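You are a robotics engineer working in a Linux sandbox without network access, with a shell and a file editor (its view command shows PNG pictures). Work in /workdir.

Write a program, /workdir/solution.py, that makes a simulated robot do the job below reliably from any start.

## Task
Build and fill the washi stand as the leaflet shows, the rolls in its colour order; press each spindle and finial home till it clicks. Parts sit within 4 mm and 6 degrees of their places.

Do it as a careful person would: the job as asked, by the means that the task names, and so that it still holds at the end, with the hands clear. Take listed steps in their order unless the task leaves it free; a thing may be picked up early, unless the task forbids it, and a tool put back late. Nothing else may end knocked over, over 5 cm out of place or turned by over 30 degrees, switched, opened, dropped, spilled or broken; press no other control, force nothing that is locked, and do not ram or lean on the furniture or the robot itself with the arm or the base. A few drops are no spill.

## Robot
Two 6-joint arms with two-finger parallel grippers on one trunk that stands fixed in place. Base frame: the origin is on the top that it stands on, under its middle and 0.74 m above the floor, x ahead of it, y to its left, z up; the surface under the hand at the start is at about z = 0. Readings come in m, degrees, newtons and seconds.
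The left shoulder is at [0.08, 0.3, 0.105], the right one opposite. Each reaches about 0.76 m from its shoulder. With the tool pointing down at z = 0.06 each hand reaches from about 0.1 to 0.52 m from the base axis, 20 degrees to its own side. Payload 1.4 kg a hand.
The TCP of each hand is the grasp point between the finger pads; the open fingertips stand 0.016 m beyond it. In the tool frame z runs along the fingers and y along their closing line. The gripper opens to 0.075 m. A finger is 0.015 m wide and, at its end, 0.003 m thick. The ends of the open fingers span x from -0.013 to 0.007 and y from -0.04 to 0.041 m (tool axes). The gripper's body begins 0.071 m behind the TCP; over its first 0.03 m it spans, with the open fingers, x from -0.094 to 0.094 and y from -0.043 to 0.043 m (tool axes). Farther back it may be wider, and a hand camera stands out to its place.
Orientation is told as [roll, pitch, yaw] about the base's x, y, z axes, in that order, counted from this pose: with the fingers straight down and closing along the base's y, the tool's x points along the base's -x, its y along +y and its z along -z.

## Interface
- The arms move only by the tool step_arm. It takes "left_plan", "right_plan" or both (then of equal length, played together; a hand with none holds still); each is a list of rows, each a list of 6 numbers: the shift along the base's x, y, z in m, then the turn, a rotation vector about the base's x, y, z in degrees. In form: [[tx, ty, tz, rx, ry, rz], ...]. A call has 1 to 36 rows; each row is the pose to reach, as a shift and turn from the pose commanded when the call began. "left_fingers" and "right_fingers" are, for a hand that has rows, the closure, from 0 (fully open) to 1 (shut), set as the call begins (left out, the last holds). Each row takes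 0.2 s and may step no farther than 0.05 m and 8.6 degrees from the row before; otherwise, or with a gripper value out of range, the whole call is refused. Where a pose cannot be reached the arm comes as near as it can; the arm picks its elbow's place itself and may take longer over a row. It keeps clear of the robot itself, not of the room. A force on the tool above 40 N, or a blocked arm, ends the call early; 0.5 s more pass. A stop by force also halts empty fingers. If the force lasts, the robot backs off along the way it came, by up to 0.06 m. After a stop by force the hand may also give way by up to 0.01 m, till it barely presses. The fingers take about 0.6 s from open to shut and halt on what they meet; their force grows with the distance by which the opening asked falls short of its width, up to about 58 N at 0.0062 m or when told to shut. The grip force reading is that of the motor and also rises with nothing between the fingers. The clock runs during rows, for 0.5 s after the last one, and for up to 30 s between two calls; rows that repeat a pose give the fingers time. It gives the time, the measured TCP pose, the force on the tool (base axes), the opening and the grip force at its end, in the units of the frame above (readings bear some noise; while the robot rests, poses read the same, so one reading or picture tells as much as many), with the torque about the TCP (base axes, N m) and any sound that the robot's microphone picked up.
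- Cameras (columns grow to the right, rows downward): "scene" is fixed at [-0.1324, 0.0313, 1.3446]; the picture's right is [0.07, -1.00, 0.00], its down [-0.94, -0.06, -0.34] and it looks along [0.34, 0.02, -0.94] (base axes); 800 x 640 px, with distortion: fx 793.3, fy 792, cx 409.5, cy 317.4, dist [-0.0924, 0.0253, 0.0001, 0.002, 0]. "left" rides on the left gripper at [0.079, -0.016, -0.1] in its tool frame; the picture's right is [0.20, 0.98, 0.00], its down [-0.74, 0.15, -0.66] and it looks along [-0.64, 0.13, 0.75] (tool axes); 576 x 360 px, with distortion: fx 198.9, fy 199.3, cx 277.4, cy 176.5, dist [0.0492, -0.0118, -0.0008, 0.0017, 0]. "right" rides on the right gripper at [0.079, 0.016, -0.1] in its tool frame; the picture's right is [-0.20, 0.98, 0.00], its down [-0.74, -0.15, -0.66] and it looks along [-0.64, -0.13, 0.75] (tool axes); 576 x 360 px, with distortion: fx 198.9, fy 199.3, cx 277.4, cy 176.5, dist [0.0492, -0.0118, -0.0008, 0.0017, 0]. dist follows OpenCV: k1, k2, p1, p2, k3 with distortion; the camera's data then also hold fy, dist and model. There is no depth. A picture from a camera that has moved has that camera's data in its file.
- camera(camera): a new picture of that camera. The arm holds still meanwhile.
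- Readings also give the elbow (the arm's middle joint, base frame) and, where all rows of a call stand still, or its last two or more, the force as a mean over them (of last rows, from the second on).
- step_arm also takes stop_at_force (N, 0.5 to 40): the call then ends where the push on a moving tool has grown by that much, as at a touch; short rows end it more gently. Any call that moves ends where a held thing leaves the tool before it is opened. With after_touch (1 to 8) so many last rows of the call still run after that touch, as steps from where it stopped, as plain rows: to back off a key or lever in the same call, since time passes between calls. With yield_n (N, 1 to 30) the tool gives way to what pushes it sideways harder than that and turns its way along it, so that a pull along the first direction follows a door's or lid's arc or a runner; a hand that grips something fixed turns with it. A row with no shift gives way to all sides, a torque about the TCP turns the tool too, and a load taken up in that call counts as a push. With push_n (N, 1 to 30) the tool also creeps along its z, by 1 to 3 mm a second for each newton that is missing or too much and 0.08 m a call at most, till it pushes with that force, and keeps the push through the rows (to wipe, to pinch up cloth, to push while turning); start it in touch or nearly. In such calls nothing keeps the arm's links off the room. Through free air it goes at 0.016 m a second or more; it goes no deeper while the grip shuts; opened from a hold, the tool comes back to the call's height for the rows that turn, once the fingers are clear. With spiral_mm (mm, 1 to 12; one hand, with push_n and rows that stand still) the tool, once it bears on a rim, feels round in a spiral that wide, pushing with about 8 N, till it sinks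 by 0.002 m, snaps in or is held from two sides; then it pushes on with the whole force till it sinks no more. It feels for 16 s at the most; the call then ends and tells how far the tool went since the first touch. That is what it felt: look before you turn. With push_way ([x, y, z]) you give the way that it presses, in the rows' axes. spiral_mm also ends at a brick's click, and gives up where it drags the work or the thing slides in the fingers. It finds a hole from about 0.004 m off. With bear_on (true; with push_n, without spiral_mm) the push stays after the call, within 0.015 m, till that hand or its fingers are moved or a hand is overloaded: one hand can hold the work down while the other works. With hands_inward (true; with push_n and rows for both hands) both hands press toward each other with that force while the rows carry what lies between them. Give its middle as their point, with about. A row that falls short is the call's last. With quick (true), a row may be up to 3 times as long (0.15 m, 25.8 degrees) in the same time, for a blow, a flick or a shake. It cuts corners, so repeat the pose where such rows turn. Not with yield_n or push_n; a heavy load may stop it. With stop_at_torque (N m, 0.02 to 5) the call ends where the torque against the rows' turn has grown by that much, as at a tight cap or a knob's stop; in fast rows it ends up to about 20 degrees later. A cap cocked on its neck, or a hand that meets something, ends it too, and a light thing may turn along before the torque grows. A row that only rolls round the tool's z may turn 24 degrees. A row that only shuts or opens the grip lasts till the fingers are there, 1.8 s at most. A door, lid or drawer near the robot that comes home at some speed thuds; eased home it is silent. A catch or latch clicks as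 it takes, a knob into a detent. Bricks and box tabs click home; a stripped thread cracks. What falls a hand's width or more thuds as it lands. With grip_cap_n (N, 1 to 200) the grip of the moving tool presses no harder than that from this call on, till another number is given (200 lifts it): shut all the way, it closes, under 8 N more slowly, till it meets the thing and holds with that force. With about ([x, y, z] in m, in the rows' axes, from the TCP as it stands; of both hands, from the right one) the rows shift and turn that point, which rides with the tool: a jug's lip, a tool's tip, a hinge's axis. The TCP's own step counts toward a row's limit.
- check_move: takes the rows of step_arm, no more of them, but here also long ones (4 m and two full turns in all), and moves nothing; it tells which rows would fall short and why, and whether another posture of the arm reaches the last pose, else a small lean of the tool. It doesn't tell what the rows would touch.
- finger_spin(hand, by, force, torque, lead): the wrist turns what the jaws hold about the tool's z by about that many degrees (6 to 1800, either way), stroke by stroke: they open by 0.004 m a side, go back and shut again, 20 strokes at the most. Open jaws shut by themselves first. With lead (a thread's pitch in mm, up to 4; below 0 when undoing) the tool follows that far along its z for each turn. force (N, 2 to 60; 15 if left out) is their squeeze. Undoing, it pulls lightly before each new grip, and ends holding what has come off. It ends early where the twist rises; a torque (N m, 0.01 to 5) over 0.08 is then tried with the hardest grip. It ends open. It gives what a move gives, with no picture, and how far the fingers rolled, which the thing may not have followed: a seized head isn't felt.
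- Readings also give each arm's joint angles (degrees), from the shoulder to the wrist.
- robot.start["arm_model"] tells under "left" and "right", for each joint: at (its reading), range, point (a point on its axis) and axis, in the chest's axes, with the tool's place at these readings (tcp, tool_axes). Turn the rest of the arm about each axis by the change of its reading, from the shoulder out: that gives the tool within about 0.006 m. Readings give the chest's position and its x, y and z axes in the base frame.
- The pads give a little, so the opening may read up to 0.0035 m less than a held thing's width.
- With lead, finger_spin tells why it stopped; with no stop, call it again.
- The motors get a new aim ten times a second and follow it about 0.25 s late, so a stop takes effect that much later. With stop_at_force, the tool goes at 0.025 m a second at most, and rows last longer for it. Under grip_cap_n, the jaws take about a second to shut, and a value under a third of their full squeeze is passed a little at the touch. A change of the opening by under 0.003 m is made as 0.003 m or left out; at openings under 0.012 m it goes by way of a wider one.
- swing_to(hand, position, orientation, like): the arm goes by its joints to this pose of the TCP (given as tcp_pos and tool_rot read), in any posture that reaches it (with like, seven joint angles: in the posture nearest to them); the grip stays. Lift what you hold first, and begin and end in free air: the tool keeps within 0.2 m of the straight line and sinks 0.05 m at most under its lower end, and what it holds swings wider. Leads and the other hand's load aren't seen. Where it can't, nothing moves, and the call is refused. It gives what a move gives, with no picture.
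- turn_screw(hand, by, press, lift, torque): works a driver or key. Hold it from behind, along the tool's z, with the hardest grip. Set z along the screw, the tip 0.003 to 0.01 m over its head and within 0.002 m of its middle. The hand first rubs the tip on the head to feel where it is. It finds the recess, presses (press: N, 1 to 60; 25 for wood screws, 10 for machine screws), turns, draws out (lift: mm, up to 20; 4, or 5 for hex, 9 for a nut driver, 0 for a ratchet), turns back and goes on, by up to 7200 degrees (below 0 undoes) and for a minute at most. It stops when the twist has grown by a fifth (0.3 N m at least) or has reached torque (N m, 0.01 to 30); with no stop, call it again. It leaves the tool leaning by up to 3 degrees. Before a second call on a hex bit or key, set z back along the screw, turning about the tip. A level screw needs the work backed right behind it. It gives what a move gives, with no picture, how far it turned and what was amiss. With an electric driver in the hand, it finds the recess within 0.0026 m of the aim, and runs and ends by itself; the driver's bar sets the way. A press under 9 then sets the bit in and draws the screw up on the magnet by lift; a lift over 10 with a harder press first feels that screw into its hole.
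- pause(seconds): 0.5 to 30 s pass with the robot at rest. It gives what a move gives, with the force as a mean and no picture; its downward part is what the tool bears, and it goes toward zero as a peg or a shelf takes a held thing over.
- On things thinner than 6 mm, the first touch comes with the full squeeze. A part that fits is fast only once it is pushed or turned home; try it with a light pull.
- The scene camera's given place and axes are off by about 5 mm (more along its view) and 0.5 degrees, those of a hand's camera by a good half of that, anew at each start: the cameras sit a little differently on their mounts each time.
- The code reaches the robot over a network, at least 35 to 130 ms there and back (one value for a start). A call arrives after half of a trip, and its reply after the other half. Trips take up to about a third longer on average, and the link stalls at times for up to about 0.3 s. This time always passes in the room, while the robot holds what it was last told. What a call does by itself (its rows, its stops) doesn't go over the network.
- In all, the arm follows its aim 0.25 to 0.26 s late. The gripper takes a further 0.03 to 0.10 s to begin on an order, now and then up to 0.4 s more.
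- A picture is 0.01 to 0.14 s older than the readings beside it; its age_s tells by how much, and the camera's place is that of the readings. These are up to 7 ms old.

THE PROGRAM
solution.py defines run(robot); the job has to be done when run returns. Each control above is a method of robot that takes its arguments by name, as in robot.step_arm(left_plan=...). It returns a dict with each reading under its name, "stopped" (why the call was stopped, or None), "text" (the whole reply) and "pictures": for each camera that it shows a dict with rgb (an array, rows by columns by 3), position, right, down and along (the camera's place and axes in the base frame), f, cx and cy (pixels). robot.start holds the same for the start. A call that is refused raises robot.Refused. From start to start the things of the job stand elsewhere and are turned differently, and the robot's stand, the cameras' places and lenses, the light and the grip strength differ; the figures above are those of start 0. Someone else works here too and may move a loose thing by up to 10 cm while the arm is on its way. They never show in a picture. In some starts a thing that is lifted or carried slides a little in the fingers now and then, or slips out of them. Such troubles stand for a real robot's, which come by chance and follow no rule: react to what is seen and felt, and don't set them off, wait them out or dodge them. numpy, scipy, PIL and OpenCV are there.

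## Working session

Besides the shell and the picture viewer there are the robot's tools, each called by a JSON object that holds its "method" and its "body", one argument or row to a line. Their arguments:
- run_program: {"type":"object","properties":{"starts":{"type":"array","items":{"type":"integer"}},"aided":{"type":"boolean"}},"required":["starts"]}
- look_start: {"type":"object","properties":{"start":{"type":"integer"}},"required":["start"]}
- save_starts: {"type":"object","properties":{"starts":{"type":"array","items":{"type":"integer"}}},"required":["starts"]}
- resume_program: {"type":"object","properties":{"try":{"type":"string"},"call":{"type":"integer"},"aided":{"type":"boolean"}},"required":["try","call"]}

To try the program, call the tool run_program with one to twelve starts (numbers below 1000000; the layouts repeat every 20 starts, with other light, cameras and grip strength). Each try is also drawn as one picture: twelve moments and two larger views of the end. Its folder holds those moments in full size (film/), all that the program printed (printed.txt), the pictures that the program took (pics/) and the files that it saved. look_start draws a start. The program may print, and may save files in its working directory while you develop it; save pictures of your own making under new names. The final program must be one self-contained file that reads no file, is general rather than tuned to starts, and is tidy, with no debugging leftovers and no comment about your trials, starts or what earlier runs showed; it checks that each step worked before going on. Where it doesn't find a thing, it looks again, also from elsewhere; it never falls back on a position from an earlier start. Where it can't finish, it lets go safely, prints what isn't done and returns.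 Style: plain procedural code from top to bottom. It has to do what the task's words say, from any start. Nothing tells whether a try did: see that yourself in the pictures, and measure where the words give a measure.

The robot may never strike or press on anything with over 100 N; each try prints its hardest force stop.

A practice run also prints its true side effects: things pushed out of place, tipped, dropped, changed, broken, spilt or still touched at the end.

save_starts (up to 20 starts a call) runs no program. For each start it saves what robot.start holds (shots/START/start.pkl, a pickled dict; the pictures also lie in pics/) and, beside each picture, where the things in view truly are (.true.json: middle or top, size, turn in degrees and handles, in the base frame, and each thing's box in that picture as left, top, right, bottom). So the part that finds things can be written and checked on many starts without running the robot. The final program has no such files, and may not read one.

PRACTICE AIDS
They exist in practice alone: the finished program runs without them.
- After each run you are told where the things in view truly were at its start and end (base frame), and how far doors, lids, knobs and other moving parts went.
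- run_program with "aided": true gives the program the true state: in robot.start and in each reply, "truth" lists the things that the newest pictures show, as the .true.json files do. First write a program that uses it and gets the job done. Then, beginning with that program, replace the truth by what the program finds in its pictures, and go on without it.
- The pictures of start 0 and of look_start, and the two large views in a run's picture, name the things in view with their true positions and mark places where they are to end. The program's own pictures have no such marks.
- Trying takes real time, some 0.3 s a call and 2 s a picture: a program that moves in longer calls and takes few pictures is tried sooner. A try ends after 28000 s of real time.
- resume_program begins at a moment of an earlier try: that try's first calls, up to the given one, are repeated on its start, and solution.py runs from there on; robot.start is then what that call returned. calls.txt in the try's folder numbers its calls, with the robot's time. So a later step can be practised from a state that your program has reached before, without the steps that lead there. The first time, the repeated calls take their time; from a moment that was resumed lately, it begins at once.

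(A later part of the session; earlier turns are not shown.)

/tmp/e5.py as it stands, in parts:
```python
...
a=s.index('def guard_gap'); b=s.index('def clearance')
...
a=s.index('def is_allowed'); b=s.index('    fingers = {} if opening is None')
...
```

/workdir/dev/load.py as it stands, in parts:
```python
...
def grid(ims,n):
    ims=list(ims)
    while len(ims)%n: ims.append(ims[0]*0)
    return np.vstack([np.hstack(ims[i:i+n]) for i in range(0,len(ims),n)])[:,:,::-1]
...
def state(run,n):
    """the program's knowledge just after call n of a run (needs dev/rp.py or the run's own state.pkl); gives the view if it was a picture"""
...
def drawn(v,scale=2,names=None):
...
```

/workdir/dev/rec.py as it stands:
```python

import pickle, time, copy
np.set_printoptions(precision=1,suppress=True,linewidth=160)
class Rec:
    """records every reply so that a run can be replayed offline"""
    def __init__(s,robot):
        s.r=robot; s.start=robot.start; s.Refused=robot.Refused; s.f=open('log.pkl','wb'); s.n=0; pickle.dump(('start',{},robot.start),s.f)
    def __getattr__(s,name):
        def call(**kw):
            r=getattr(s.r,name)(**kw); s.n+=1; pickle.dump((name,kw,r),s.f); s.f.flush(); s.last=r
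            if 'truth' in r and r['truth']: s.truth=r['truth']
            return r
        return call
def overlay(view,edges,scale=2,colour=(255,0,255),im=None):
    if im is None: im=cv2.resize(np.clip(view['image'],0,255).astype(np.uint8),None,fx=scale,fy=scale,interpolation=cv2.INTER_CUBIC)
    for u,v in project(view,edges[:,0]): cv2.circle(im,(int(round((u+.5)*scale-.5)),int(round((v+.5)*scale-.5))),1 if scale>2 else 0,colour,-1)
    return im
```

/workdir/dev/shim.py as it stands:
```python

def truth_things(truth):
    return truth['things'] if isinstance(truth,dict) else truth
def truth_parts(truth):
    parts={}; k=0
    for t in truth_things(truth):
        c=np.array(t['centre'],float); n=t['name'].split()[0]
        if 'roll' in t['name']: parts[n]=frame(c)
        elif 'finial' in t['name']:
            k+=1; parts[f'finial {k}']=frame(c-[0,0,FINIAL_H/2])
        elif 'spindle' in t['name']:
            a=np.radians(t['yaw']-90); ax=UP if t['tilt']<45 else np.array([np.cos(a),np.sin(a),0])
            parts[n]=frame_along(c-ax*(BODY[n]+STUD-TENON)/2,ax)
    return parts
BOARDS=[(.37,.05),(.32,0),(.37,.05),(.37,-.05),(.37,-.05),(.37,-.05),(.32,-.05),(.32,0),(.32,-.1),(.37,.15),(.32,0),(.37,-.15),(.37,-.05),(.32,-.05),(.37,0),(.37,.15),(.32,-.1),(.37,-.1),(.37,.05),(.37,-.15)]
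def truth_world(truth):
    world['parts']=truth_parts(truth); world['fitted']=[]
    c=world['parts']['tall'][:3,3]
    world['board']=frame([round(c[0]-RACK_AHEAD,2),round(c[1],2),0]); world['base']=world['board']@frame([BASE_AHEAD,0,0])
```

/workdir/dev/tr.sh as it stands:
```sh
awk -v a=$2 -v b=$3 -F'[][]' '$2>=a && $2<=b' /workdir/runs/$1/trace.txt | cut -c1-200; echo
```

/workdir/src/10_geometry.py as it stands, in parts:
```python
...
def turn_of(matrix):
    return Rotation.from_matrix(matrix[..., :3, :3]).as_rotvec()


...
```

```bash
cd /workdir; cat src/35_finding.py
```

```text
# ---------------------------------------------------------------- finding things

# Each material against the grey mat: log red/green, log blue/green, and how dark and how
# bright it may be beside its surroundings.
COLOURS = {'pink': (0.34, 0.16, 0.55, 2.0), 'red': (0.8, -0.06, 0.4, 1.2),
           'orange': (0.45, -0.7, 0.45, 1.3), 'yellow': (0.1, -0.9, 0.55, 1.7),
           'green': (-0.42, -0.58, 0.3, 1.3), 'teal': (-0.82, 0.05, 0.3, 1.3),
           'blue': (-0.25, 0.58, 0.3, 1.3), 'purple': (0.34, 0.43, 0.3, 1.2),
           'black': (0.08, -0.1, 0.0, 0.42), 'white': (-0.02, 0.02, 1.3, 9.0),
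           'finial': (0.25, -0.19, 0.25, 0.7), 'spindle': (0.22, -0.28, 0.45, 1.6),
           'shade': (0.08, -0.13, 0.55, 9.0)}
GRID = 0.002
TURNS = frame(0 * UP, spin(2, np.radians(np.arange(0, 360, 10))))


def ground(points):
    """The height of the table, the mat, the rack or the base under points."""
    height = np.zeros(np.shape(points)[:-1])
    for pose, half, top in [(world['board'], BOARD_HALF, MAT_TOP), (world['base'], BASE_HALF, BASE_TOP),
                            (world['board'] @ frame([RACK_AHEAD, 0, 0]), RACK_HALF, RACK_TOP)]:
        inside = (np.abs(place(inverse(pose), points)[..., :2]) < half).all(-1)
        height = np.where(inside, top, height)
    return height


def add_colours(view):
    """Give a view its colours against the mat's grey and its brightness against the surroundings."""
    spots = np.mgrid[-0.145:0.145:25j, -0.325:0.325:50j, 0.008:0.008:1j].reshape(3, -1).T
    spots = place(world['board'], spots)
    spots = spots[in_picture(view, spots) & ~hidden(spots, view['camera'][:3, 3],
                                                    view['blockers'] + table_solids()[1:], 0.004)]
    if len(spots) > 30:
        grey = np.median(sample(view['image'], project(view, spots)[None])[0], 0)
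        world['grey'][view['name']] = grey / grey.mean()
    image = view['image'] / world['grey'].get(view['name'], np.ones(3, np.float32))
    image = np.where(view['image'].min(-1, keepdims=True) > 205, image.mean(-1, keepdims=True), image)
    logs, level = np.log(image + 15), image.mean(-1)
    floor = 0.35 * np.percentile(level, 65)
    around = np.exp(cv2.GaussianBlur(np.log(np.maximum(level, floor)), (0, 0), 25))
    view['colours'] = np.dstack([logs[..., 0] - logs[..., 1], logs[..., 2] - logs[..., 1],
                                 level / around, 0.035 + 2.5 / (level + 15)]).astype(np.float32)
    return view


def seeking(view, name):
    """The view with a map of how much it looks like a part's material, from 0 to 1."""
    material = 'spindle' if name in SPINDLES else name.split()[0]
    if material not in view:
        *hue, darkest, brightest = np.float32(COLOURS[material])
        colours = view['colours']
        depth = np.clip(colours[..., :2] @ hue / np.dot(hue, hue), 0.65, 1.7)
        off_hue = np.linalg.norm(colours[..., :2] - depth[..., None] * hue, axis=-1)
        off_hue /= colours[..., 3] + 0.1 * depth * np.linalg.norm(hue)
        off_level = (colours[..., 2] - np.clip(colours[..., 2], darkest, brightest)) / 0.1
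        view[material] = np.exp(-(off_hue**2 + off_level**2) / 2)
        if name in SPINDLES:                    # beech is redder than the table, unless overexposed
            redness = cv2.GaussianBlur(colours[..., 0] + 0.5 * colours[..., 1], (0, 0), 0.8)
            view[material] *= np.clip(np.maximum(redness / 0.04, (view['image'][..., 0] - 235) / 15), 0, 1)
    return dict(with_wood(view, 0.2 * view[material]), alike=view[material])


def part_surface(name):
    """Points on a part where it has its own colour, and the normals there."""
    rings = []
    for z0, z1, r0, r1 in SECTIONS[kind_of(name)]:
        for share in np.linspace(0, 1, int((z1 - z0 + 0.003) / 0.005) + 2)[1:-1]:
            rings.append((z0 + share * (z1 - z0), r0 + share * (r1 - r0), z1 - z0, r0 - r1))
    if kind_of(name) == 'roll':
        rings += [(side * ROLL_H / 2, r, 0, side) for side in (1, -1) for r in (0.0178, 0.0188, 0.0198)]
    elif kind_of(name) == 'finial':
        rings += [(FINIAL_H, 0.004, 0, 1), (0, 0.012, 0, -1)]
    else:
        rings += [(BODY[name], 0.0075, 0, 1), (0, 0.0105, 0, -1)]
    points = [circle(z * UP, radius)[::3, 0] for z, radius, _, _ in rings]
    normals = [unit(out * unit(ring * [1, 1, 0]) + up * UP) for ring, (_, _, out, up) in zip(points, rings)]
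    return np.vstack(points), np.vstack(normals)


def colour_match(view, name, pose, solids):
    """How well the visible surface of a part in this pose has the part's colour."""
    points, normals = part_surface(name)
    points, eye = place(pose, points), view['camera'][:3, 3]
    facing = (normals @ pose[:3, :3].T * unit(eye - points)).sum(1) > 0.3
    points = points[facing & in_picture(view, points)]
    points = points[~hidden(points, eye, part_solids(name, pose) + solids, -0.0003)
                    & ~hidden(points, eye, view['blockers'], 0.002)]
    if len(points) <= 8:
        return 0.0
    pixels = project(view, points[None])
    alike = sample(view['alike'], pixels)
    if name != 'white':
        return alike.mean()
    shaded = sample(seeking(view, 'shade')['alike'], pixels)    # white turns greyish in a shadow
    return max(alike.mean(), np.maximum(alike, shaded).mean() - 0.25)


def resting_poses(name, odd):
    """How a part can rest with its middle over the origin: as it usually does, or otherwise."""
    sections = SECTIONS[kind_of(name)]
    low, high, radius = sections[0][0], sections[-1][1], width_of(name) / 2
    middle = frame(-UP * (low + high) / 2)
    standing = [frame(UP * (high - low) / 2, spin(0, flip)) @ middle for flip in (0, np.pi)]
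    lying = [frame(UP * radius, spin(2, heading) @ spin(1, np.pi / 2)) @ middle
             for heading in np.radians(np.arange(0, 360, 15))]
    if name in SPINDLES:
        return standing if odd else lying
    if kind_of(name) == 'roll':
        return lying[:12] if odd else standing[:1]
    return standing[1:] + lying[::2] if odd else standing[:1]


def seeds(view, name, centre, reach, solids, odd):
    """Poses around a centre where a part's footprint covers its colour best."""
    points, normals = part_surface(name)
    poses = resting_poses(name, odd)
    low = np.maximum(centre[:2] - reach, [-0.04, world['board'][1, 3] - 0.56]) - 0.04
    high = np.minimum(centre[:2] + reach, world['board'][:2, 3] + [0.34, 0.56]) + 0.04
    grid = np.moveaxis(np.mgrid[low[0]:high[0]:GRID, low[1]:high[1]:GRID, 0:1][..., 0], 0, -1)
    grid[..., 2] = ground(grid)
    height = np.mean([place(pose, points)[normals @ pose[2, :3] > 0.4, 2].mean() for pose in poses])
    tops = grid + height * UP
    alike = sample(view['alike'], project(view, tops)) * in_picture(view, tops)
    lit = alike > 0.05
    alike[lit] *= ~hidden(tops[lit], view['camera'][:3, 3], view['blockers'] + solids, 0.001)
    responses = []
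    for pose in poses:
        cells = np.round(place(pose, points)[normals @ pose[2, :3] > 0.4, :2] / GRID).astype(int) + 35
        footprint = np.zeros((71, 71), np.float32)
        np.add.at(footprint, tuple(cells.T), 1 / len(cells))
        responses.append(cv2.filter2D(alike, -1, cv2.GaussianBlur(footprint, (0, 0), 0.8)
                                      - 0.8 * cv2.GaussianBlur(footprint, (0, 0), 7)))
    best = np.max(responses, 0) * (np.linalg.norm(grid[..., :2] - centre[:2], axis=-1) < reach)
    peaks = np.argwhere((best == cv2.dilate(best, np.ones((11, 11)))) & (best > max(0.08, 0.5 * best.max())))
    peaks = sorted(map(tuple, peaks), key=lambda peak: -best[peak])[:6]
    order = [np.argsort([-response[peak] for response in responses]) for peak in peaks]
    return [frame(grid[peak]) @ poses[k] for peak, ranks in zip(peaks, order)
            for k in ranks[:6 if odd else 1]]


def turned_over(name, pose):
    """The pose with a part's ends swapped and its thick middle left in place."""
    middle = BODY[name] / 2 if name in SPINDLES else 0
    return pose @ frame(UP * middle, spin(0, np.pi)) @ frame(-UP * middle)


def on_a_step(name, pose):
    """The pose itself or, across a step in the ground, lying level on it and leaning on it."""
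    foot = middle_of(name, pose) * [1, 1, 0]
    rim = circle(0 * UP, width_of(name) / 2)[:, 0]
    heights, under = ground(foot + rim), ground(foot)
    if np.ptp(heights) == 0 or name in SPINDLES or pose[2, 2] < 0.9:
        return [pose]
    uphill = unit((heights - heights.mean()) @ rim)
    slope = min(np.ptp(heights) / (np.ptp((rim @ uphill)[heights < heights.max()]) + 1e-6), 0.4)
    leaning = nudge(np.r_[np.cross(uphill, UP) * np.arcsin(slope), UP * slope * (rim @ uphill).max()],
                    foot + heights.min() * UP)
    return [raised(pose, heights.max() - under), raised(pose, heights.min() - under),
            leaning @ raised(pose, heights.min() - under)]


def fit_resting(view, name, pose, solids):
    """Fit a part that rests near this pose; the result's score tells how surely it is there."""
    tilt, height = (4, 1.2) if 0.7 < pose[2, 2] < 0.999 else (0.7, 0.5)
    wood = 0.5 if kind_of(name) == 'finial' or (name in SPINDLES and pose[2, 2] < 0.9) else 0
    result = fit_part(view, name, pose, spread_of([tilt, tilt, 8], [4, 4, height]), solids, wood)
    colour = colour_match(view, name, result['pose'], solids)
    points = part_surface(name)[0]
    points = place(result['pose'], points[np.hypot(*points.T[:2]) > 0.01])
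    middle = middle_of(name, result['pose'])
    if kind_of(name) != 'roll' or middle[2] < BASE_TOP + ROLL_H:
        points = np.vstack([points, middle])    # only a roll that hangs on a spindle has a thing in it
    sure = (result['merit'] > 0.4 and colour > 0.35 and result['merit'] + colour > 1.05
            and distance_to(points, solids + [leaflet()]).min() > -0.004)
    if name in SPINDLES and pose[2, 2] < 0.9 and ground(middle) == RACK_TOP:
        sure = False                            # the rack itself looks like a spindle lying on it
    usual = 1 if points[:, 2].min() < RACK_TOP - 0.003 or name == 'tall' else 0.8
    return dict(result, colour=colour,
                score=sure * usual * (result['merit'] - 0.3) * colour * result['count'])


def hanging_poses(view, name, centre, reach, solids):
    """Poses in which a roll that has caught askew on a spindle shows its colour best."""
    poses = []
    for size in SPINDLES:
        if size in world['fitted'] and np.linalg.norm((seat_of(size)[:3, 3] - centre)[:2]) < reach:
            skews = [frame(height * UP, spin(1, 0.22)) for height in np.arange(ROLL_H, BODY[size], 0.005)]
            skews += [frame([0.004, 0, BODY[size] + above], spin(1, 0.5)) for above in (-0.003, 0.002, 0.007)]
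            poses += [seat_of(size) @ about @ skew for about in TURNS[::4] for skew in skews]
    return sorted(poses, key=lambda pose: -colour_match(view, name, pose, solids))[:6]


def find_part(view, name, centre, reach, odd, mirages):
    """The best fit of a part within reach of a centre, away from its mirages."""
    view, solids = seeking(view, name), table_solids(but=[name])
    poses = seeds(view, name, centre, reach, solids, odd)
    if name in SPINDLES:
        holes = [rack_pose(y) for y in ([-0.075, 0, 0.075] if odd else [0] if name == 'tall' else [])]
        poses += [turned_over(name, pose) for pose in poses if not odd]
        poses += [hole for hole in holes if np.linalg.norm(hole[:2, 3] - centre[:2]) < reach]
    elif kind_of(name) == 'roll' and name in world['handled']:
        poses += hanging_poses(view, name, centre, reach, solids)
    for other, spot in mirages:
        if other.split()[0] == name.split()[0]:
            poses = [pose for pose in poses if np.linalg.norm(middle_of(name, pose) - spot) > 0.02]
    fits = [fit_resting(view, name, start, solids) for pose in poses for start in on_a_step(name, pose)]
    return max(fits, key=lambda result: result['score'], default={'score': 0})


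def in_plain_view(view, name, pose):
    points, solids = place(pose, part_surface(name)[0]), view['blockers'] + table_solids(but=[name])[1:]
    return np.mean(in_picture(view, points) & ~hidden(points, view['camera'][:3, 3], solids, 0.002)) > 0.7


def spot_parts(view, names, centre, reach, odd=False, mirages=()):
    """Search a picture for parts and note those that it shows, the surest first."""
    fits = {name: find_part(view, name, centre, reach, odd, mirages) for name in names}
    found = []
    while fits:
        name = max(fits, key=lambda name: fits[name]['score'])
        best = fits.pop(name)
        if best['score'] < 5:
            break
        world['parts'][name] = best['pose']
        found.append(name)
        for other, result in fits.items():
            if result['score'] and np.linalg.norm(middle_of(other, result['pose'])
                                                  - middle_of(name, best['pose'])) < 0.08:
                fits[other] = find_part(view, other, centre, reach, odd, mirages)
    return found


def review(view, centre, reach):
    """Bring what is known of the loose parts around a centre up to date; give those left unconfirmed."""
    near = {name: world['parts'].pop(name) for name in loose_parts() if name in world['parts']
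            and np.linalg.norm((middle_of(name, world['parts'][name]) - centre)[:2]) < reach - 0.01}
    names = [name for name in loose_parts() if name not in world['parts'] or name in SPINDLES[:2]]
    spot_parts(view, names, centre, reach)
    unconfirmed = []
    for name, pose in near.items():
        middle = middle_of(name, pose)
        twins = [twin for twin in (FINIALS.values() if kind_of(name) == 'finial' else [name])
                 if twin in names and twin not in world['parts']]
        if not twins or distance_to(middle, table_solids()[3:]) < 0.004:
            continue
        if in_plain_view(view, name, pose):
            mistaken = [other for other in loose_parts()
                        if other not in names and kind_of(other) == kind_of(name)]
            if (spot_parts(view, twins[:1], middle, 0.03, odd=True)
                    or spot_parts(view, mistaken, middle, 0.02)):
                continue
            faint = fit_resting(seeking(view, name), name, pose, table_solids())
            if faint['merit'] < 0.25 or faint['merit'] + faint['colour'] < 0.8:
                continue
        world['parts'][twins[0]] = pose
        unconfirmed.append(twins[0])
    return unconfirmed


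def sweep(view, outline, around, reach, degrees, grid):
    """The level pose, of a grid of them around one, in which an outline lies best on the picture."""
    outline = outline[::len(outline) // 150 + 1]
    grain = cv2.GaussianBlur(view['grain'], (0, 0), 3)
    offsets = np.arange(-reach, reach, grid)
    best, found = -1e9, around
    for yaw in np.radians(np.arange(-degrees, degrees + 1, 3)):
        for ahead in offsets:
            pose = frame([ahead, 0, 0]) @ around @ frame(0 * UP, spin(2, yaw))
            edges = carried(pose, outline)
            points = edges[:, 0] + np.outer(offsets, [0, 1, 0])[:, None]
            seen = sample(grain, project(view, points)) * in_picture(view, points)[..., None]
            merit = seen.reshape(len(offsets), -1) @ grain_wanted(*as_seen(view, edges)[1:]).ravel()
            if merit.max() > best:
                best, found = merit.max(), frame([0, offsets[merit.argmax()], 0]) @ pose
    return found


def fit_level(view, edges, pivot, degrees, millimetres):
    """Fit edges that can only slide and turn on the table."""
    return fit(view, lambda motion: carried(motion, edges), pivot,
               spread_of([0.001, 0.001, degrees], [millimetres, millimetres, 0.001]))


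def find_board(view):
    """Place the board and the base by the scene camera's picture, and true up that camera."""
    board = sweep(view, board_outline(np.eye(4)), frame([0.35, 0, 0]), 0.25, 12, 0.01)
    world['board'], world['base'] = board, board @ frame([BASE_AHEAD, 0, 0])
    edges = visible_edges(view, np.vstack([board_outline(board), base_outline(world['base'])]),
                          table_solids())
    motion = fit_level(view, edges, board[:3, 3], 2, 8)['motion']
    world['board'], world['base'] = motion @ world['board'], motion @ world['base']
    edges = carried(motion, edges)
    full = fit(view, lambda motion: carried(motion, edges), board[:3, 3], spread_of(0.5, [3, 3, 10]))
    view['camera'] = world['scene camera'] = inverse(full['motion']) @ view['camera']
    return full['share'] > 0.5


def stand_outline(eye):
    """The edges of the base and of the spindles that are home in it."""
    return np.vstack([base_outline(world['base'])] + [part_outline(size, world['parts'][size], eye)
                                                      for size in SPINDLES if size in world['fitted']])


def fit_stand(view, degrees, millimetres):
    edges = visible_edges(view, stand_outline(view['camera'][:3, 3]), table_solids())
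    return fit_level(view, edges, world['base'][:3, 3], degrees, millimetres)


def move_stand(motion):
    world['base'] = motion @ world['base']
    for name in world['fitted']:
        world['parts'][name] = motion @ world['parts'][name]


def follow_stand(view):
    """If the stand is not where it was, find where the picture shows it; tell whether it had moved."""
    here = fit_stand(view, 0.5, 1.5)
    if here['count'] < 80 or here['merit'] > 0.35:
        return False
    motion = sweep(view, base_outline(np.eye(4)), world['base'], 0.12, 45, 0.005) @ inverse(world['base'])
    move_stand(motion)
    there = fit_stand(view, 2, 4)
    moved = there['count'] > 80 and there['merit'] > max(here['merit'] + 0.2, 0.45)
    move_stand(there['motion'] if moved else inverse(motion))
    return moved


def look(robot, hand):
    """A picture from a hand's camera, with that camera's true pose."""
    view = make_view(hand, robot.camera(camera=hand)['pictures'][hand])
    note_pose(hand, view['camera'] @ inverse(arms[hand]['given']))
    settle_view(view, hand)
    if arms[hand]['trued'] and follow_stand(view):
        settle_view(view, hand)
    return add_colours(view)


def scene_view(picture):
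    view = make_view('scene', picture)
    view['blockers'] = arm_solids('left') + arm_solids('right')
    if 'scene camera' in world:
        view['camera'] = world['scene camera']
        follow_stand(view)
    elif not find_board(view):
        del world['scene camera']
        raise Failed('the board is not seen')
    eye = view['camera'][:3, 3]                 # it may ride on the mast, which then hides nothing
    view['blockers'] += [solid for solid in furniture() if distance_to(eye, [solid]) > 0.05]
    return add_colours(view)
```

```bash
cd /workdir; cat src/60_handling.py
```

```text
# ---------------------------------------------------------------- looking for parts

def ready(robot, hand):
    """Get the other arm out of the way and, the first time, learn this arm's errors at the base."""
    park(robot, OTHER[hand])
    settled = 3 * arms[hand]['trued']
    for distance, swing in [(0.18, 0), (0.12, 0.7), (0.12, -0.7), (0.15, 0.3), (0.15, -0.3), (0.22, 0)]:
        tool = viewpoint(hand, seat_of('medium')[:3, 3], distance, swing) if settled < 3 else None
        if tool is not None:
            travel(robot, hand, tool)
            settled += look(robot, hand)['settled']
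    if settled < 2:
        raise Failed(f'the {hand} camera does not make out the board')
    arms[hand]['trued'] = True


def look_at(robot, spot, distance, swing=0.0):
    """A view of a spot from the nearer hand that can get one, or None."""
    for hand in sorted(SIDE, key=lambda hand: -SIDE[hand] * spot[1]):
        tool = viewpoint(hand, spot, distance, swing)
        if tool is not None:
            ready(robot, hand)
            travel(robot, hand, tool, FULL_OPENING)
            return look(robot, hand)
    return None


def overview(robot):
    """A view from the scene camera with both arms drawn in."""
    for hand in SIDE:
        park(robot, hand)
    return scene_view(robot.camera(camera='scene')['pictures']['scene'])


def search(robot, wanted):
    """Look for parts where they were last, from the scene camera, then all over with the hands."""
    middle = world['board'][:3, 3]
    lasts = [world['last seen'].pop(name) * [1, 1, 0] for name in wanted if name in world['last seen']]
    spots = [np.array([x, y, 0]) for y in middle[1] + np.array([0.36, 0.12, -0.12, -0.36])
             for x in (0.12, middle[0] - 0.03, middle[0] + 0.16)]
    for spot, swing in ([(spot, 0) for spot in lasts] + [(None, 0)]
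                        + [(spot, swing) for swing in (0, 0.8, -0.8) for spot in spots]):
        if not set(wanted) & set(missing_parts()):
            break
        if spot is None:
            view, spot, reach = overview(robot), middle, 0.7
        else:
            view, reach = look_at(robot, spot, 0.17, swing), 0.2
        for odd in (False, True) if view else ():
            names = [name for name in missing_parts() if name in world['handled'] or not odd]
            spot_parts(view, names, spot, reach, odd, world['mirages'])
    return not set(wanted) & set(missing_parts())


def check_on(view, name):
    """Review the surroundings of a part and tell whether it is seen about where it was thought to be."""
    before = middle_of(name, world['parts'][name])
    unconfirmed, twin = review(view, before, 0.15), name
    if kind_of(name) == 'finial':               # they are all alike, so the nearest one gets the name
        twins = [twin for twin in FINIALS.values() if twin in loose_parts() and twin in world['parts']]
        twin = min(twins, default=name,
                   key=lambda twin: np.linalg.norm(middle_of(twin, world['parts'][twin]) - before))
        poses = {new: world['parts'].pop(old) for new, old in {name: twin, twin: name}.items()
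                 if old in world['parts']}
        world['parts'].update(poses)
    if name not in world['parts']:
        world['mirages'].append((name, before))
        return False
    return twin not in unconfirmed and np.linalg.norm(middle_of(name, world['parts'][name]) - before) < 0.03


def is_in_place(view, name):
    """Whether the picture shows a part, by its outline and its colour, within 4 mm of its place."""
    view, solids = seeking(view, name), table_solids(but=[name])
    found = fit_part(view, name, place_of(name)[0], spread_of([1.5, 1.5, 0.1], 1.2), solids,
                     0.5 * (kind_of(name) == 'finial'))
    colour = colour_match(view, name, found['pose'], solids)
    return (found['merit'] > 0.45 and colour > 0.35 and found['merit'] + colour > 1.1
            and np.linalg.norm(found['step'][3:]) < 0.004)


def is_on_stand(robot, name):
    """Look for a part in its place, from more than one side if need be, and note the outcome."""
    seat = place_of(name)[0]
    for swing in (0, 0.8, -0.8):
        view = look_at(robot, seat[:3, 3], 0.09, swing)
        if view and is_in_place(view, name):
            world['parts'][name] = place_of(name)[0]
            return True
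    if name in world['parts'] and np.linalg.norm(world['parts'][name][:3, 3] - seat[:3, 3]) < 0.02:
        world['last seen'][name] = world['parts'].pop(name)[:3, 3]
    return False


# ---------------------------------------------------------------- taking and leaving

def close_on(robot, hand, name, tool, width, excess=0.002):
    """From just above a part, go down round it and grip it; it may feel wider by the excess."""
    settle(robot, hand, backed_off(tool, 0.018), 0.0015)
    for slack in (0.012, 0.007, 0.005, 0.004):
        glide(robot, hand, tool)
        off = difference(true_tool(hand), tool)[3:]
        if off[2] > slack:
            shift(robot, hand, 0.04)
            raise Failed('the fingers do not get down round it')
        if np.linalg.norm(off * [1, 1, 0.6]) < 0.0012:
            break
    set_fingers(robot, hand, 0, 200 if kind_of(name) != 'roll' else 18 if width == width_of(name) else 7)
    world['handled'].add(name)
    if not -0.0045 < arms[hand]['opening'] - width < excess:
        set_fingers(robot, hand, width + WIDE)
        raise Failed('the fingers did not close on it')
    arms[hand].update(holds=(name, centred(name, inverse(true_tool(hand)) @ world['parts'][name])),
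                      gripped=arms[hand]['opening'])


def locate(robot, name):
    """Find a part and make sure of it, and of what lies around it, from straight above."""
    for swing in (0, 0.3, -0.6, 0.9, -1.2, 1.5):
        if not search(robot, [name]):
            world['mirages'].clear()
            raise Failed('it is nowhere to be seen')
        view = look_at(robot, middle_of(name, world['parts'][name]), 0.1, swing)
        if view and check_on(view, name):
            return
    if name in world['parts']:
        world['mirages'].append((name, middle_of(name, world['parts'].pop(name))))
    raise Failed('it could not be made out from close by')


def off_feet(spot):
    """The level shift that takes a part at this spot far enough from the arms' feet to be lifted."""
    out = spot * [1, 1, 0] - [0.064, np.sign(spot[1]) * np.clip(abs(spot[1]), 0.222, 0.378), 0]
    return unit(out) * max(0.073 - np.linalg.norm(out), 0)


def take(robot, name, aside=False):
    """Pick up a located part; give the hand, and the pose to leave it in unless it goes to its place."""
    for spare in np.linspace(0.006, 0.001, 10):
        move = plan_move(name, world['hand'], aside)
        if move['merit'] < 0:
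            raise Failed('no grip on it is within reach')
        hand, above = move['hand'], backed_off(move['tool'], 0.045)
        world['bad grips'].append((hand, move['tool']))
        ready(robot, hand)
        set_fingers(robot, hand, move['opening'])
        if is_allowed(robot, hand, above, move['tool'], spare):
            break
    else:
        raise Failed('the robot is in its own way')
    world['hand'] = hand
    travel(robot, hand, above)
    view = look(robot, hand)
    found = fit_resting(seeking(view, name), name, world['parts'][name], table_solids(but=[name]))
    if (found['score'] < 3 and found['merit'] < 0.55) or np.linalg.norm(found['step'][3:]) > 0.008:
        check_on(view, name)
        raise Failed('it is not where it was')
    world['parts'][name] = found['pose']
    close_on(robot, hand, name, found['motion'] @ move['tool'], move['width'])
    world['bad grips'].pop()
    world['clicked'] = False
    away = off_feet(middle_of(name, found['pose']))
    if away.any():
        glide(robot, hand, frame(away + 0.005 * UP) @ true_tool(hand))
    glide(robot, hand, raised(true_tool(hand), HOVER))
    measure_hold(look(robot, hand), hand, 3)
    return hand, move['rest']


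def measure_hold(view, hand, doubt=1):
    """Measure how the part sits between the fingers; tell how far it had shifted, or None if unseen."""
    name, held = arms[hand]['holds']
    view = seeking(dict(view, blockers=gripper_solids(view['tool'], arms[hand]['opening'])), name)
    fits = []
    for degrees, millimetres, bonus in [(doubt, 0.5 * doubt, 0.22), (6, 3, 0), (12, 5, 0)]:
        spread = spread_of([0.6, degrees, 0.6], [millimetres, 0.5, millimetres], view['tool'][:3, :3])
        found = fit_part(view, name, view['tool'] @ held, spread, table_solids(),
                         pivot=place(view['tool'], PINCH))
        colour = colour_match(view, name, found['pose'], table_solids())
        fits.append(dict(found, worth=found['merit'] + found['share'] + colour + bonus))
    best = max(fits, key=lambda found: found['worth'])
    if best['share'] < 0.4:
        return None
    arms[hand]['holds'] = name, inverse(view['tool']) @ best['pose']
    return np.linalg.norm(best['step'] * [0.03, 0.03, 0.03, 1, 1, 1])


def leaving_tool(hand, pose, rise):
    """The best tool pose that brings the part, as it is held now, to this pose, or None."""
    name, held = arms[hand]['holds']
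    for higher in (0, 0.002, 0.005):
        grips = {'poses': inverse(held)[None], 'width': arms[hand]['gripped']}
        ways = best_turns(hand, name, raised(pose, higher), grips, (NARROW,), rise)
        if ways['merit'][0] > 0:
            return ways['tools'][0]
    return None


def let_go(robot, hand, pose, rise):
    name = arms[hand]['holds'][0]
    arms[hand]['holds'], world['parts'][name] = None, pose
    set_fingers(robot, hand, arms[hand]['gripped'] + NARROW + 0.002)
    glide(robot, hand, backed_off(true_tool(hand), rise))


def put_down(robot, hand, wanted=None):
    """Lay the held part on open ground, in the wanted pose if that can be done."""
    name = arms[hand]['holds'][0]
    for pose in ([] if wanted is None else [wanted]) + free_poses(name):
        tool = leaving_tool(hand, pose, HOVER)
        if tool is None:
            continue
        travel(robot, hand, raised(tool, 0.04))
        view = look(robot, hand)
        measure_hold(view, hand)
        review(view, pose[:3, 3], 0.12)
        if distance_to(middle_of(name, pose), table_solids()[1:]) < 0.04:
            continue
        tool = tool_for(hand, pose, tool)
        settle(robot, hand, raised(tool, 0.008), 0.002)
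        glide(robot, hand, tool)
        return let_go(robot, hand, pose, HOVER)
    put_down_anyhow(robot, hand)


def put_down_anyhow(robot, hand):
    """Let go of the held part just over open ground, however it sits in the fingers."""
    name, held = arms[hand]['holds']
    balls = hand_balls(hand, arms[hand]['opening'] + WIDE, arms[hand]['holds'])
    for pose in free_poses(name):
        tools = frame(pose[:3, 3]) @ TURNS @ frame(0 * UP, TOOL_DOWN)
        tools = raised(tools, ground(pose[:3, 3]) + 0.003 - place(tools[0], balls[:, :3])[:, 2].min())
        gap = clearance(hand, tools, balls, table_solids() + room_solids(hand))
        room = leeway(hand, tools, arms[hand]['opening'] + WIDE) * (gap > 0.001)
        if room.max() > 10:
            travel(robot, hand, raised(tools[room.argmax()], 0.03))
            settle(robot, hand, tools[room.argmax()], 0.002, 3)
            return let_go(robot, hand, true_tool(hand) @ held, HOVER)
    raise Failed('there is no place to lay it down')


# ---------------------------------------------------------------- putting on

def aim(robot, hand, offset, tool):
    """Look at the stand and at the held part, and bring the part to an offset from its place."""
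    name = arms[hand]['holds'][0]
    for _ in range(4):
        before = world['base']
        view = look(robot, hand)
        stand, shifted = fit_stand(view, 0.3, 1), measure_hold(view, hand)
        if shifted is None or stand['merit'] < 0.25:
            raise Failed('it or the stand is not seen clearly')
        move_stand(stand['motion'])
        if length_held(*arms[hand]['holds']) < 0.0055:
            raise Failed('it has slid to the fingertips')
        if shifted < 0.003 and np.abs(world['base'] - before).max() < 0.01:
            tool = tool_for(hand, frame(offset) @ place_of(name)[0], tool)
            settle(robot, hand, tool, 0.001 if kind_of(name) == 'roll' else 0.0006)
            return tool
        tool = bring_over(robot, hand)
    raise Failed('it keeps shifting')


def bring_over(robot, hand):
    seat, rise = place_of(arms[hand]['holds'][0])
    tool = leaving_tool(hand, seat, rise + 0.015)
    if tool is None:
        raise Failed('it sits too badly in the fingers')
    tool = tool_for(hand, raised(seat, rise + 0.015), tool)
    travel(robot, hand, tool)
    return tool


def off_place(hand):
    """The offset of the held part from its place."""
    name, held = arms[hand]['holds']
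    return (true_tool(hand) @ held - place_of(name)[0])[:3, 3]


def pressing(hand, tool, point, force):
    """Where to send a hand that is held up in a pose for its soft joints to press down at a point."""
    give = joint_torques(hand, tool, point) / JOINT_STIFFNESS
    return arm_chain(hand, arm_joints(hand, tool) + np.asarray(force)[..., None] * give)[0]


def sink(robot, hand, height, force):
    """Lower the held part toward a height, with so much force at most; tell how far it falls short."""
    start = arms[hand]['read']
    give = joint_torques(hand, start, (start @ arms[hand]['holds'][1])[:3, 3]) / JOINT_STIFFNESS
    depth = off_place(hand)[2] - height
    path = joints_for(hand, raised(true_tool(hand), -np.linspace(0, depth, int(abs(depth) / 0.006) + 2)[1:]))
    poses = arm_chain(hand, path[[*range(len(path)), -1]])[0]
    stopped, origin = send(robot, hand, poses)['stopped'], poses[-1]
    for push in range(2, force + 1, 2):
        poses = arm_chain(hand, path[[-1, -1]] + push * give)[0]
        if stopped or off_place(hand)[2] < height + 0.002 or not is_in_reach(robot, hand, poses, origin):
            break
        stopped, origin = send(robot, hand, poses, origin)['stopped'], poses[-1]
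    short = off_place(hand)[2] - height
    if not stopped and apart(origin, arms[hand]['read']) > 0.012:
        # Ease off, or the arm would spring down when the fingers open.
        send(robot, hand, np.linspace(origin, arms[hand]['read'], 5)[1:], origin)
    return short


def thread_roll(robot, hand):
    """Slide the held roll down its spindle and leave it there."""
    name = arms[hand]['holds'][0]
    tool, rise = bring_over(robot, hand), place_of(name)[1]
    for _ in range(3):
        tool = aim(robot, hand, rise * UP, tool)
        seat = place_of(name)[0]
        tips = place(tool_for(hand, seat, tool), hand_balls(hand, arms[hand]['opening'])[:, :3])[:, 2].min()
        if (sink(robot, hand, rise - STUD - 0.008, 6) < 0.004
                and sink(robot, hand, 0.001 + max(BASE_TOP + 0.001 - tips, 0), 0) < 0.009):
            return let_go(robot, hand, seat, rise + 0.02)
        settle(robot, hand, tool_for(hand, raised(seat, rise + 0.008), tool), 0.003)
    raise Failed('it catches on the spindle')


def start_in(robot, hand):
    """Set the held spindle into its hole, or the held finial onto its stud, with light touches.

    Each touch is made where the hole most likely is after the misses so far.
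    """
    tool, rise = bring_over(robot, hand), place_of(arms[hand]['holds'][0])[1]
    tool, rim = aim(robot, hand, (rise + 0.008) * UP, tool), rise
    spots = np.mgrid[-10:11, -10:11, 0:1].reshape(3, -1).T * 0.0005
    odds = np.exp(-(spots**2).sum(1) / 0.0025**2 - (spots @ tool[:3, 1])**2 / 0.002**2)
    for _ in range(14):
        tool = aim(robot, hand, spots[odds.argmax()] + (rim + 0.003) * UP, tool)
        sink(robot, hand, rim - 0.005, 0)
        touch = off_place(hand)
        rim = np.clip(touch[2], rise - 0.002, rise + 0.004)
        entered = max(rise, rim - 0.001) - 0.003
        for radius in (0.003, 0.006):
            if off_place(hand)[2] > entered - 0.001:
                feel_round(robot, hand, radius)
        if off_place(hand)[2] < entered and sink(robot, hand, 0.002, 4) < 0.6 * rise - 0.002:
            return
        odds *= 1 - 0.9 * np.exp(-((spots - touch)[:, :2]**2).sum(1) / 0.0012**2)
        shift(robot, hand, 0.011)
    raise Failed('it does not go in')


def feel_round(robot, hand, radius):
    """Move the hand's command once round a level circle."""
    angles = np.linspace(0, 2.2 * np.pi, 13)
    shifts = radius * np.column_stack([np.cos(angles), np.sin(angles), 0 * angles])
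    send(robot, hand, frame(np.vstack([shifts, np.zeros((2, 3))])) @ arms[hand]['read'])


def strain(hand, tool, point):
    """How ill a tool pose suits pressing at a point: the wrist's lever, plus any want of room."""
    lever = np.abs(joint_torques(hand, tool, point)[..., 3:]).max(-1)
    return lever + 0.01 * np.maximum(6 - leeway(hand, pressing(hand, tool, point, 30), 0.03), 0)


def grip_to_press(robot, name):
    """Take hold of a part that sits loose in its place, in the way that loads a wrist least."""
    seat, grips, moves = place_of(name)[0], grip_sets(name)[0], []
    for hand, ways in ways_at(name, seat, grips).items():
        worth = np.minimum(ways['merit'], 0.7) - 8 * strain(hand, ways['tools'], seat[:3, 3])
        k = np.where(ways['merit'] > 0, worth, -9).argmax()
        if ways['merit'][k] > 0:
            bonus = 0.15 * (hand == world['hand'])
            moves.append((worth[k] + bonus, hand, ways['tools'][k], ways['opening'][k]))
    if not moves:
        raise Failed('no grip on it is within reach')
    _, hand, tool, opening = max(moves, key=lambda move: move[0])
    ready(robot, hand)
    travel(robot, hand, raised(tool, 0.045), opening)
    view = look(robot, hand)
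    move_stand(fit_stand(view, 0.3, 1)['motion'])
    if not is_in_place(view, name):
        raise Failed('it has not stayed in its place')
    tool = place_of(name)[0] @ inverse(seat) @ tool
    close_on(robot, hand, name, raised(tool, 0.002), grips['width'], 0.004)
    return hand


def press(robot, hand):
    """Press the held part straight down, harder and harder, till it clicks; then ease off."""
    start = origin = arms[hand]['read']
    point = (start @ arms[hand]['holds'][1])[:3, 3]
    sunk, force = frame(-UP * np.clip(off_place(hand)[2], 0, 0.005)), 0
    while not world['clicked'] and force < 36:
        poses = sunk @ pressing(hand, start, point, [force + 3, force + 6, force + 6])
        if not is_in_reach(robot, hand, poses, origin):
            break
        if send(robot, hand, poses, origin)['stopped']:
            return
        force, origin = force + 6, poses[-1]
    send(robot, hand, sunk @ pressing(hand, start, point, [*range(force - 6, -1, -6), 0]), origin)
```

```bash
cd /workdir; cat src/70_run.py; bash dev/tr.sh 029_start99 89 130 | cut -c1-200 | head -90
```

```text
# ---------------------------------------------------------------- the job

def press_home(robot, name, hand):
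    """Press a part that sits in its place till it clicks, with a new grip where that is needed."""
    for again in range(3):
        if world['clicked']:
            break
        seat = place_of(name)[0]
        if name in held_parts() and (again or strain(hand, true_tool(hand), seat[:3, 3]) > 0.075):
            let_go(robot, hand, raised(seat, 0.002), 0.04)
        if name not in held_parts():
            hand = grip_to_press(robot, name)
        press(robot, hand)
        if not world['clicked']:
            world['bad grips'].append((hand, true_tool(hand)))
    if not world['clicked']:
        raise Failed('it does not click')
    if name in held_parts():
        let_go(robot, hand, place_of(name)[0], 0.045)
    return hand


def make_room(robot, name):
    """If a part can hardly be gripped, deal first with the neighbour that is most in the way."""
    parts, gains = world['parts'], {}
    now = max(best_take(name, parts[name]), 0)
    for other in loose_parts() if now < 0.25 else []:
        if other != name and other in parts and apart(parts[other], parts[name]) < 0.16:
            there = parts[other]
            parts[other] = raised(there, 1)
            gains[other] = best_take(name, parts[name]) - now + 0.17 * (other == 'tall')
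            parts[other] = there
    other = max(gains, key=gains.get, default=None)
    if other is None or gains[other] < 0.2:
        return False
    if other == 'tall':                         # the spindles may go in in any order
        add_part(robot, other)
    else:
        locate(robot, other)
        put_down(robot, *take(robot, other, aside=True))
    return True


def free_hands(robot):
    for hand in SIDE:
        if arms[hand]['holds']:
            put_down(robot, hand)


def add_part(robot, name):
    """Get one part to its place and see it there, trying again when something goes wrong."""
    troubles, offered = [], False
    for _ in range(16):
        try:
            offered, hand = offered and name not in held_parts(), world['hand']
            free_hands(robot)
            offered = offered and is_on_stand(robot, name)
            if not offered:
                locate(robot, name)
                if (troubles or name in SPINDLES[:2]) and make_room(robot, name):
                    continue
                hand, rest = take(robot, name)
                if rest is not None:
                    put_down(robot, hand, rest)
                    continue
                offered = True
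                (thread_roll if kind_of(name) == 'roll' else start_in)(robot, hand)
            if kind_of(name) != 'roll':
                hand = press_home(robot, name, hand)
            if not (is_in_place(look(robot, hand), name) or is_on_stand(robot, name)):
                raise Failed('it is not seen in its place')
            world['fitted'].append(name)
            world['clicked'] = False
            return
        except (Failed, robot.Refused) as why:
            print(f'{name}: {why}')
            troubles.append(str(why))
            if troubles.count(str(why)) > 4:
                break
    raise Failed(f'{name} could not be put in its place')


def run(robot):
    take_readings(robot.start)
    for hand in SIDE:
        fit_mount(make_view(hand, robot.start['pictures'][hand]), hand)
    try:
        spot_parts(scene_view(robot.start['pictures']['scene']), PARTS, world['board'][:3, 3], 0.7)
        search(robot, PARTS)
    except (Failed, robot.Refused) as why:
        print(f'First survey: {why}')
    try:
        if 'scene camera' not in world:
            overview(robot)
        for name in PARTS:
            if name not in world['fitted']:
                add_part(robot, name)
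        print('The stand is built and filled.')
    except (Failed, robot.Refused) as why:
        print(f'Stopped: {why}. Not done:', ', '.join(name for name in PARTS if name not in world['fitted']))
    for hand in SIDE:
        try:
            free_hands(robot)
            park(robot, hand)
        except (Failed, robot.Refused) as why:
            print(f'The {hand} arm could not be drawn in: {why}')
[89]    look r 581/0.90 0.3d 1.3mm stand 279/0.92 
[89]    in place tall True 158 m0.76 [-0.  -0.   0.3] c0.99
[89] DONE tall t 48
[92]    look r 466/0.76 0.0d 3.7mm stand 0/0.00 
[92]    spot right  ['short'] missing ['teal', 'finial 2']
[92]  plan short 0.10 left at [516.3 -80.6  19.8] ax [0.45, 0.89, 0.0] lean 90 w10 o18 RELAY
[97]    look l 206/0.39 3.1d 29.4mm stand 0/0.00 UNSETTLED
[97]    refit -0 m0.17 c0.94 [5.4 6.5 0.1]
[97]    spot left  ['teal'] missing ['short', 'finial 2']
[97]    spot left odd [] missing ['short', 'finial 2']
[97]    refit -0 m0.17 c0.94 [5.4 6.5 0.1]
[97] !! short: it is not where it was
[99]    spot scene  [] missing ['short']
[101]    look r 95/0.95 0.6d 2.7mm stand 0/0.00 
[101]    spot right  [] missing ['short']
[104]    look l 328/0.58 0.4d 1.4mm stand 92/0.95 
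[104]    spot left  [] missing ['short']
[106]    look l 196/0.70 0.2d 1.3mm stand 0/0.00 
[106]    spot left  [] missing ['short']
[109]    look r 419/0.84 0.4d 1.6mm stand 195/0.97 
[109]    spot right  [] missing ['short']
[111]    look r 528/0.77 0.2d 1.5mm stand 124/0.98 
[111]    spot right  [] missing ['short']
[113]    look r 423/0.80 0.3d 1.3mm stand 0/0.00 
[113]    spot right  [] missing ['short']
[116]    look l 433/0.50 1.7d 37.0mm stand 277/0.33 UNSETTLED
[116]    spot left  ['short'] missing []
[119]    look r 743/0.84 0.3d 0.6mm stand 356/0.87 
[119]    spot right  ['pink'] missing ['short']
[119]    spot right odd [] missing ['short']
[119]    refit -0 m0.08 c0.08 [-4.5  3.2 -0. ]
[121]    spot scene  [] missing ['short']
[123]    look r 95/0.95 0.4d 1.8mm stand 0/0.00 
[123]    spot right  [] missing ['short']
[126]    look l 330/0.60 0.2d 1.2mm stand 96/0.97 
[126]    spot left  [] missing ['short']
[128]    look l 195/0.71 0.1d 0.8mm stand 0/0.00 
[128]    spot left  [] missing ['short']
```

```bash
cd /workdir; cat src/20_edges.py | sed -n 1,400p | grep -n "def " ; sed -n '/^def settle_view/,/^def [a-z_]*(/p' src/*.py | head -70; cat dev/load.py; ls runs/029_start99/pics | sed -n 1,5p
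```

```text
6:def line(start, end, wood=np.zeros(3)):
13:def circle(centre, radius):
20:def rectangle(half, height, wood_inside=0):
26:def carried(pose, outline):
30:def part_outline(name, pose, eye, wood=0.0):
53:def board_outline(board):
59:def base_outline(base):
66:def slopes_of(image):
70:def with_wood(view, wood):
77:def make_view(name, picture):
94:def project(view, points):
105:def in_picture(view, points):
111:def sample(image, pixels):
118:def visible_edges(view, outline, solids):
129:def as_seen(view, edges):
137:def grain_wanted(normals, wood):
143:def pixel_slopes(view, points, pivot):
150:def edge_offsets(view, pixels, normals, wood, reach):
169:def rough_fit(view, edges, pivot, spread):
191:def fit(view, edges_after, pivot, spread):
223:def spread_of(degrees, millimetres, axes=np.eye(3)):
231:def middle_of(name, pose):
236:def fit_part(view, name, pose, spread, solids, wood=0.0, pivot=None):
238:    def edges_after(motion):
def settle_view(view, hand):
    """Fit a hand camera's picture to the board and the stand, and learn from the misfit."""
    arm = arms[hand]

    def place_camera():
        view['tool'] = true_tool(hand)
        view['camera'] = view['tool'] @ arm['mount']
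        view['blockers'] = (gripper_solids(view['tool'], arm['opening']) + furniture()
                            + arm_solids(OTHER[hand]))
        if arm['holds']:
            view['blockers'] += part_solids(arm['holds'][0], view['tool'] @ arm['holds'][1])

    place_camera()
    tool, eye = view['tool'], view['camera'][:3, 3]
    slopes = np.column_stack([difference(true_tool(hand, errors=arm['errors'] + 1e-5 * row), tool)
                              for row in np.eye(len(arm['errors']))]) / 1e-5
    spread = slopes @ arm['doubt'] @ slopes.T
    outline = np.vstack([board_outline(world['board']), stand_outline(eye)])
    solids = table_solids()

    def edges_after(motion):
        back = inverse(motion)
        moved = dict(view, camera=back @ view['camera'], blockers=[])
        edges = carried(motion, visible_edges(moved, outline, solids))
        return edges[~hidden(edges[:, 0], eye, view['blockers'], 0.0015)]

    result = fit(view, edges_after, tool[:3, 3], spread)
    if result['share'] < 0.55 and result['count'] > 150:
        wider = fit(view, edges_after, tool[:3, 3], 6 * spread)
        if wider['share'] > result['share'] + 0.15:
            result, spread, arm['doubt'] = wider, 6 * spread, 6 * arm['doubt']
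    view['settled'] = result['share'] > 0.45 and result['count'] > 60
    if view['settled']:
        step = difference(inverse(result['motion']) @ tool, tool)
        gain = arm['doubt'] @ slopes.T @ np.linalg.inv(spread)
        left_over = np.linalg.inv(np.linalg.inv(spread) + result['told'] / 2)
        arm['errors'] = arm['errors'] + gain @ step
        arm['doubt'] = arm['doubt'] - gain @ (spread - left_over) @ gain.T
        place_camera()
    return view


# ---------------------------------------------------------------- finding things

# Each material against the grey mat: log red/green, log blue/green, and how dark and how
# bright it may be beside its surroundings.
COLOURS = {'pink': (0.34, 0.16, 0.55, 2.0), 'red': (0.8, -0.06, 0.4, 1.2),
           'orange': (0.45, -0.7, 0.45, 1.3), 'yellow': (0.1, -0.9, 0.55, 1.7),
           'green': (-0.42, -0.58, 0.3, 1.3), 'teal': (-0.82, 0.05, 0.3, 1.3),
           'blue': (-0.25, 0.58, 0.3, 1.3), 'purple': (0.34, 0.43, 0.3, 1.2),
           'black': (0.08, -0.1, 0.0, 0.42), 'white': (-0.02, 0.02, 1.3, 9.0),
           'finial': (0.25, -0.19, 0.25, 0.7), 'spindle': (0.22, -0.28, 0.45, 1.6),
           'shade': (0.08, -0.13, 0.55, 9.0)}
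GRID = 0.002
TURNS = frame(0 * UP, spin(2, np.radians(np.arange(0, 360, 10))))


def ground(points):
import pickle,time,sys,glob,json
for f in sorted(glob.glob('/workdir/src/[0-9]*.py')): exec(compile(open(f).read(),f,'exec'))
np.set_printoptions(precision=3,suppress=True,linewidth=160)
def start_of(s): return pickle.load(open(f'/workdir/shots/{s}/start.pkl','rb'))
def grid(ims,n):
    ims=list(ims)
    while len(ims)%n: ims.append(ims[0]*0)
    return np.vstack([np.hstack(ims[i:i+n]) for i in range(0,len(ims),n)])[:,:,::-1]
exec(open('/workdir/dev/rec.py').read())
np.set_printoptions(precision=2)
def log_of(run):
    out=[]
    with open(glob.glob(f'/workdir/runs/{run}/log.pkl')[0],'rb') as f:
        while True:
            try: out.append(pickle.load(f))
            except EOFError: return out
exec(open('/workdir/dev/shim.py').read())
_L={}
def state(run,n):
    """the program's knowledge just after call n of a run (needs dev/rp.py or the run's own state.pkl); gives the view if it was a picture"""
    if run not in _L:
        import os
        p=f'/workdir/runs/{run}/state.pkl'
        if os.path.exists(p):
            S={}
            with open(p,'rb') as f:
                while True:
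                    try: k,x=pickle.load(f); S[k]=x
                    except EOFError: break
        else: S=pickle.load(open(f'/tmp/state_{run}.pkl','rb'))
        _L[run]=log_of(run),S
    L,S=_L[run]; v,w,a=copy.deepcopy(S[n]); world.clear(); world.update(w); arms.clear(); arms.update(a)
    if v is None: return None
    view=make_view(v['name'],L[n][2]['pictures'][v['name']]); view.update(v); return add_colours(view)
def drawn(v,scale=2,names=None):
    eye=v['camera'][:3,3]
    im=overlay(v,visible_edges(v,np.vstack([board_outline(world['board']),stand_outline(eye)]),table_solids()),scale,(0,255,0))
    for n,P in world['parts'].items():
        if n not in held_parts() and n not in world['fitted']:
            im=overlay(v,visible_edges(v,part_outline(n,P,eye),table_solids()),scale,(0,255,255),im)
    a=arms.get(v['name'])
    if a and a['holds']:
        n,H=a['holds']; P=v['tool']@H
        im=overlay(v,visible_edges(dict(v,blockers=gripper_solids(v['tool'],a['opening'])),part_outline(n,P,eye),part_solids(n,P)),scale,(255,0,255),im)
    return im
000_left.json
000_left.png
000_right.json
000_right.png
000_scene.json
```

```bash
cd /workdir; export OMP_NUM_THREADS=1 OPENBLAS_NUM_THREADS=1; cat > /tmp/v1.py <<'E'
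exec(open('/workdir/dev/load.py').read())
ims=[]
for n in (92,97,104,116):
    v=state('029_start99',n); ims.append(drawn(v,1))
    print(n,v['name'],v.get('settled'),np.round(v['tool'][:3,3],3),np.round(np.degrees(turn_of(v['tool'])),0))
cv2.imwrite('/tmp/a.png',grid(ims,2))
E
python3 /tmp/v1.py; bash dev/tr.sh 029_start99 1 60 | grep "look l" | head
```

```text
[14]    look l 522/0.64 6.1d 20.9mm stand 0/0.00 
[16]    look l 656/0.78 0.7d 18.6mm stand 0/0.00 
[18]    look l 557/0.45 1.5d 13.8mm stand 0/0.00 
[20]    look l 327/0.64 0.4d 5.5mm stand 93/0.97 
[22]    look l 170/0.83 0.2d 1.8mm stand 0/0.00 
[32]    look l 318/0.61 1.2d 5.2mm stand 154/0.42 Traceback (most recent call last):
  File "/tmp/v1.py", line 4, in <module>
    v=state('029_start99',n); ims.append(drawn(v,1))
  File "<string>", line 30, in state
FileNotFoundError: [Errno 2] No such file or directory: '/tmp/state_029_start99.pkl'
```

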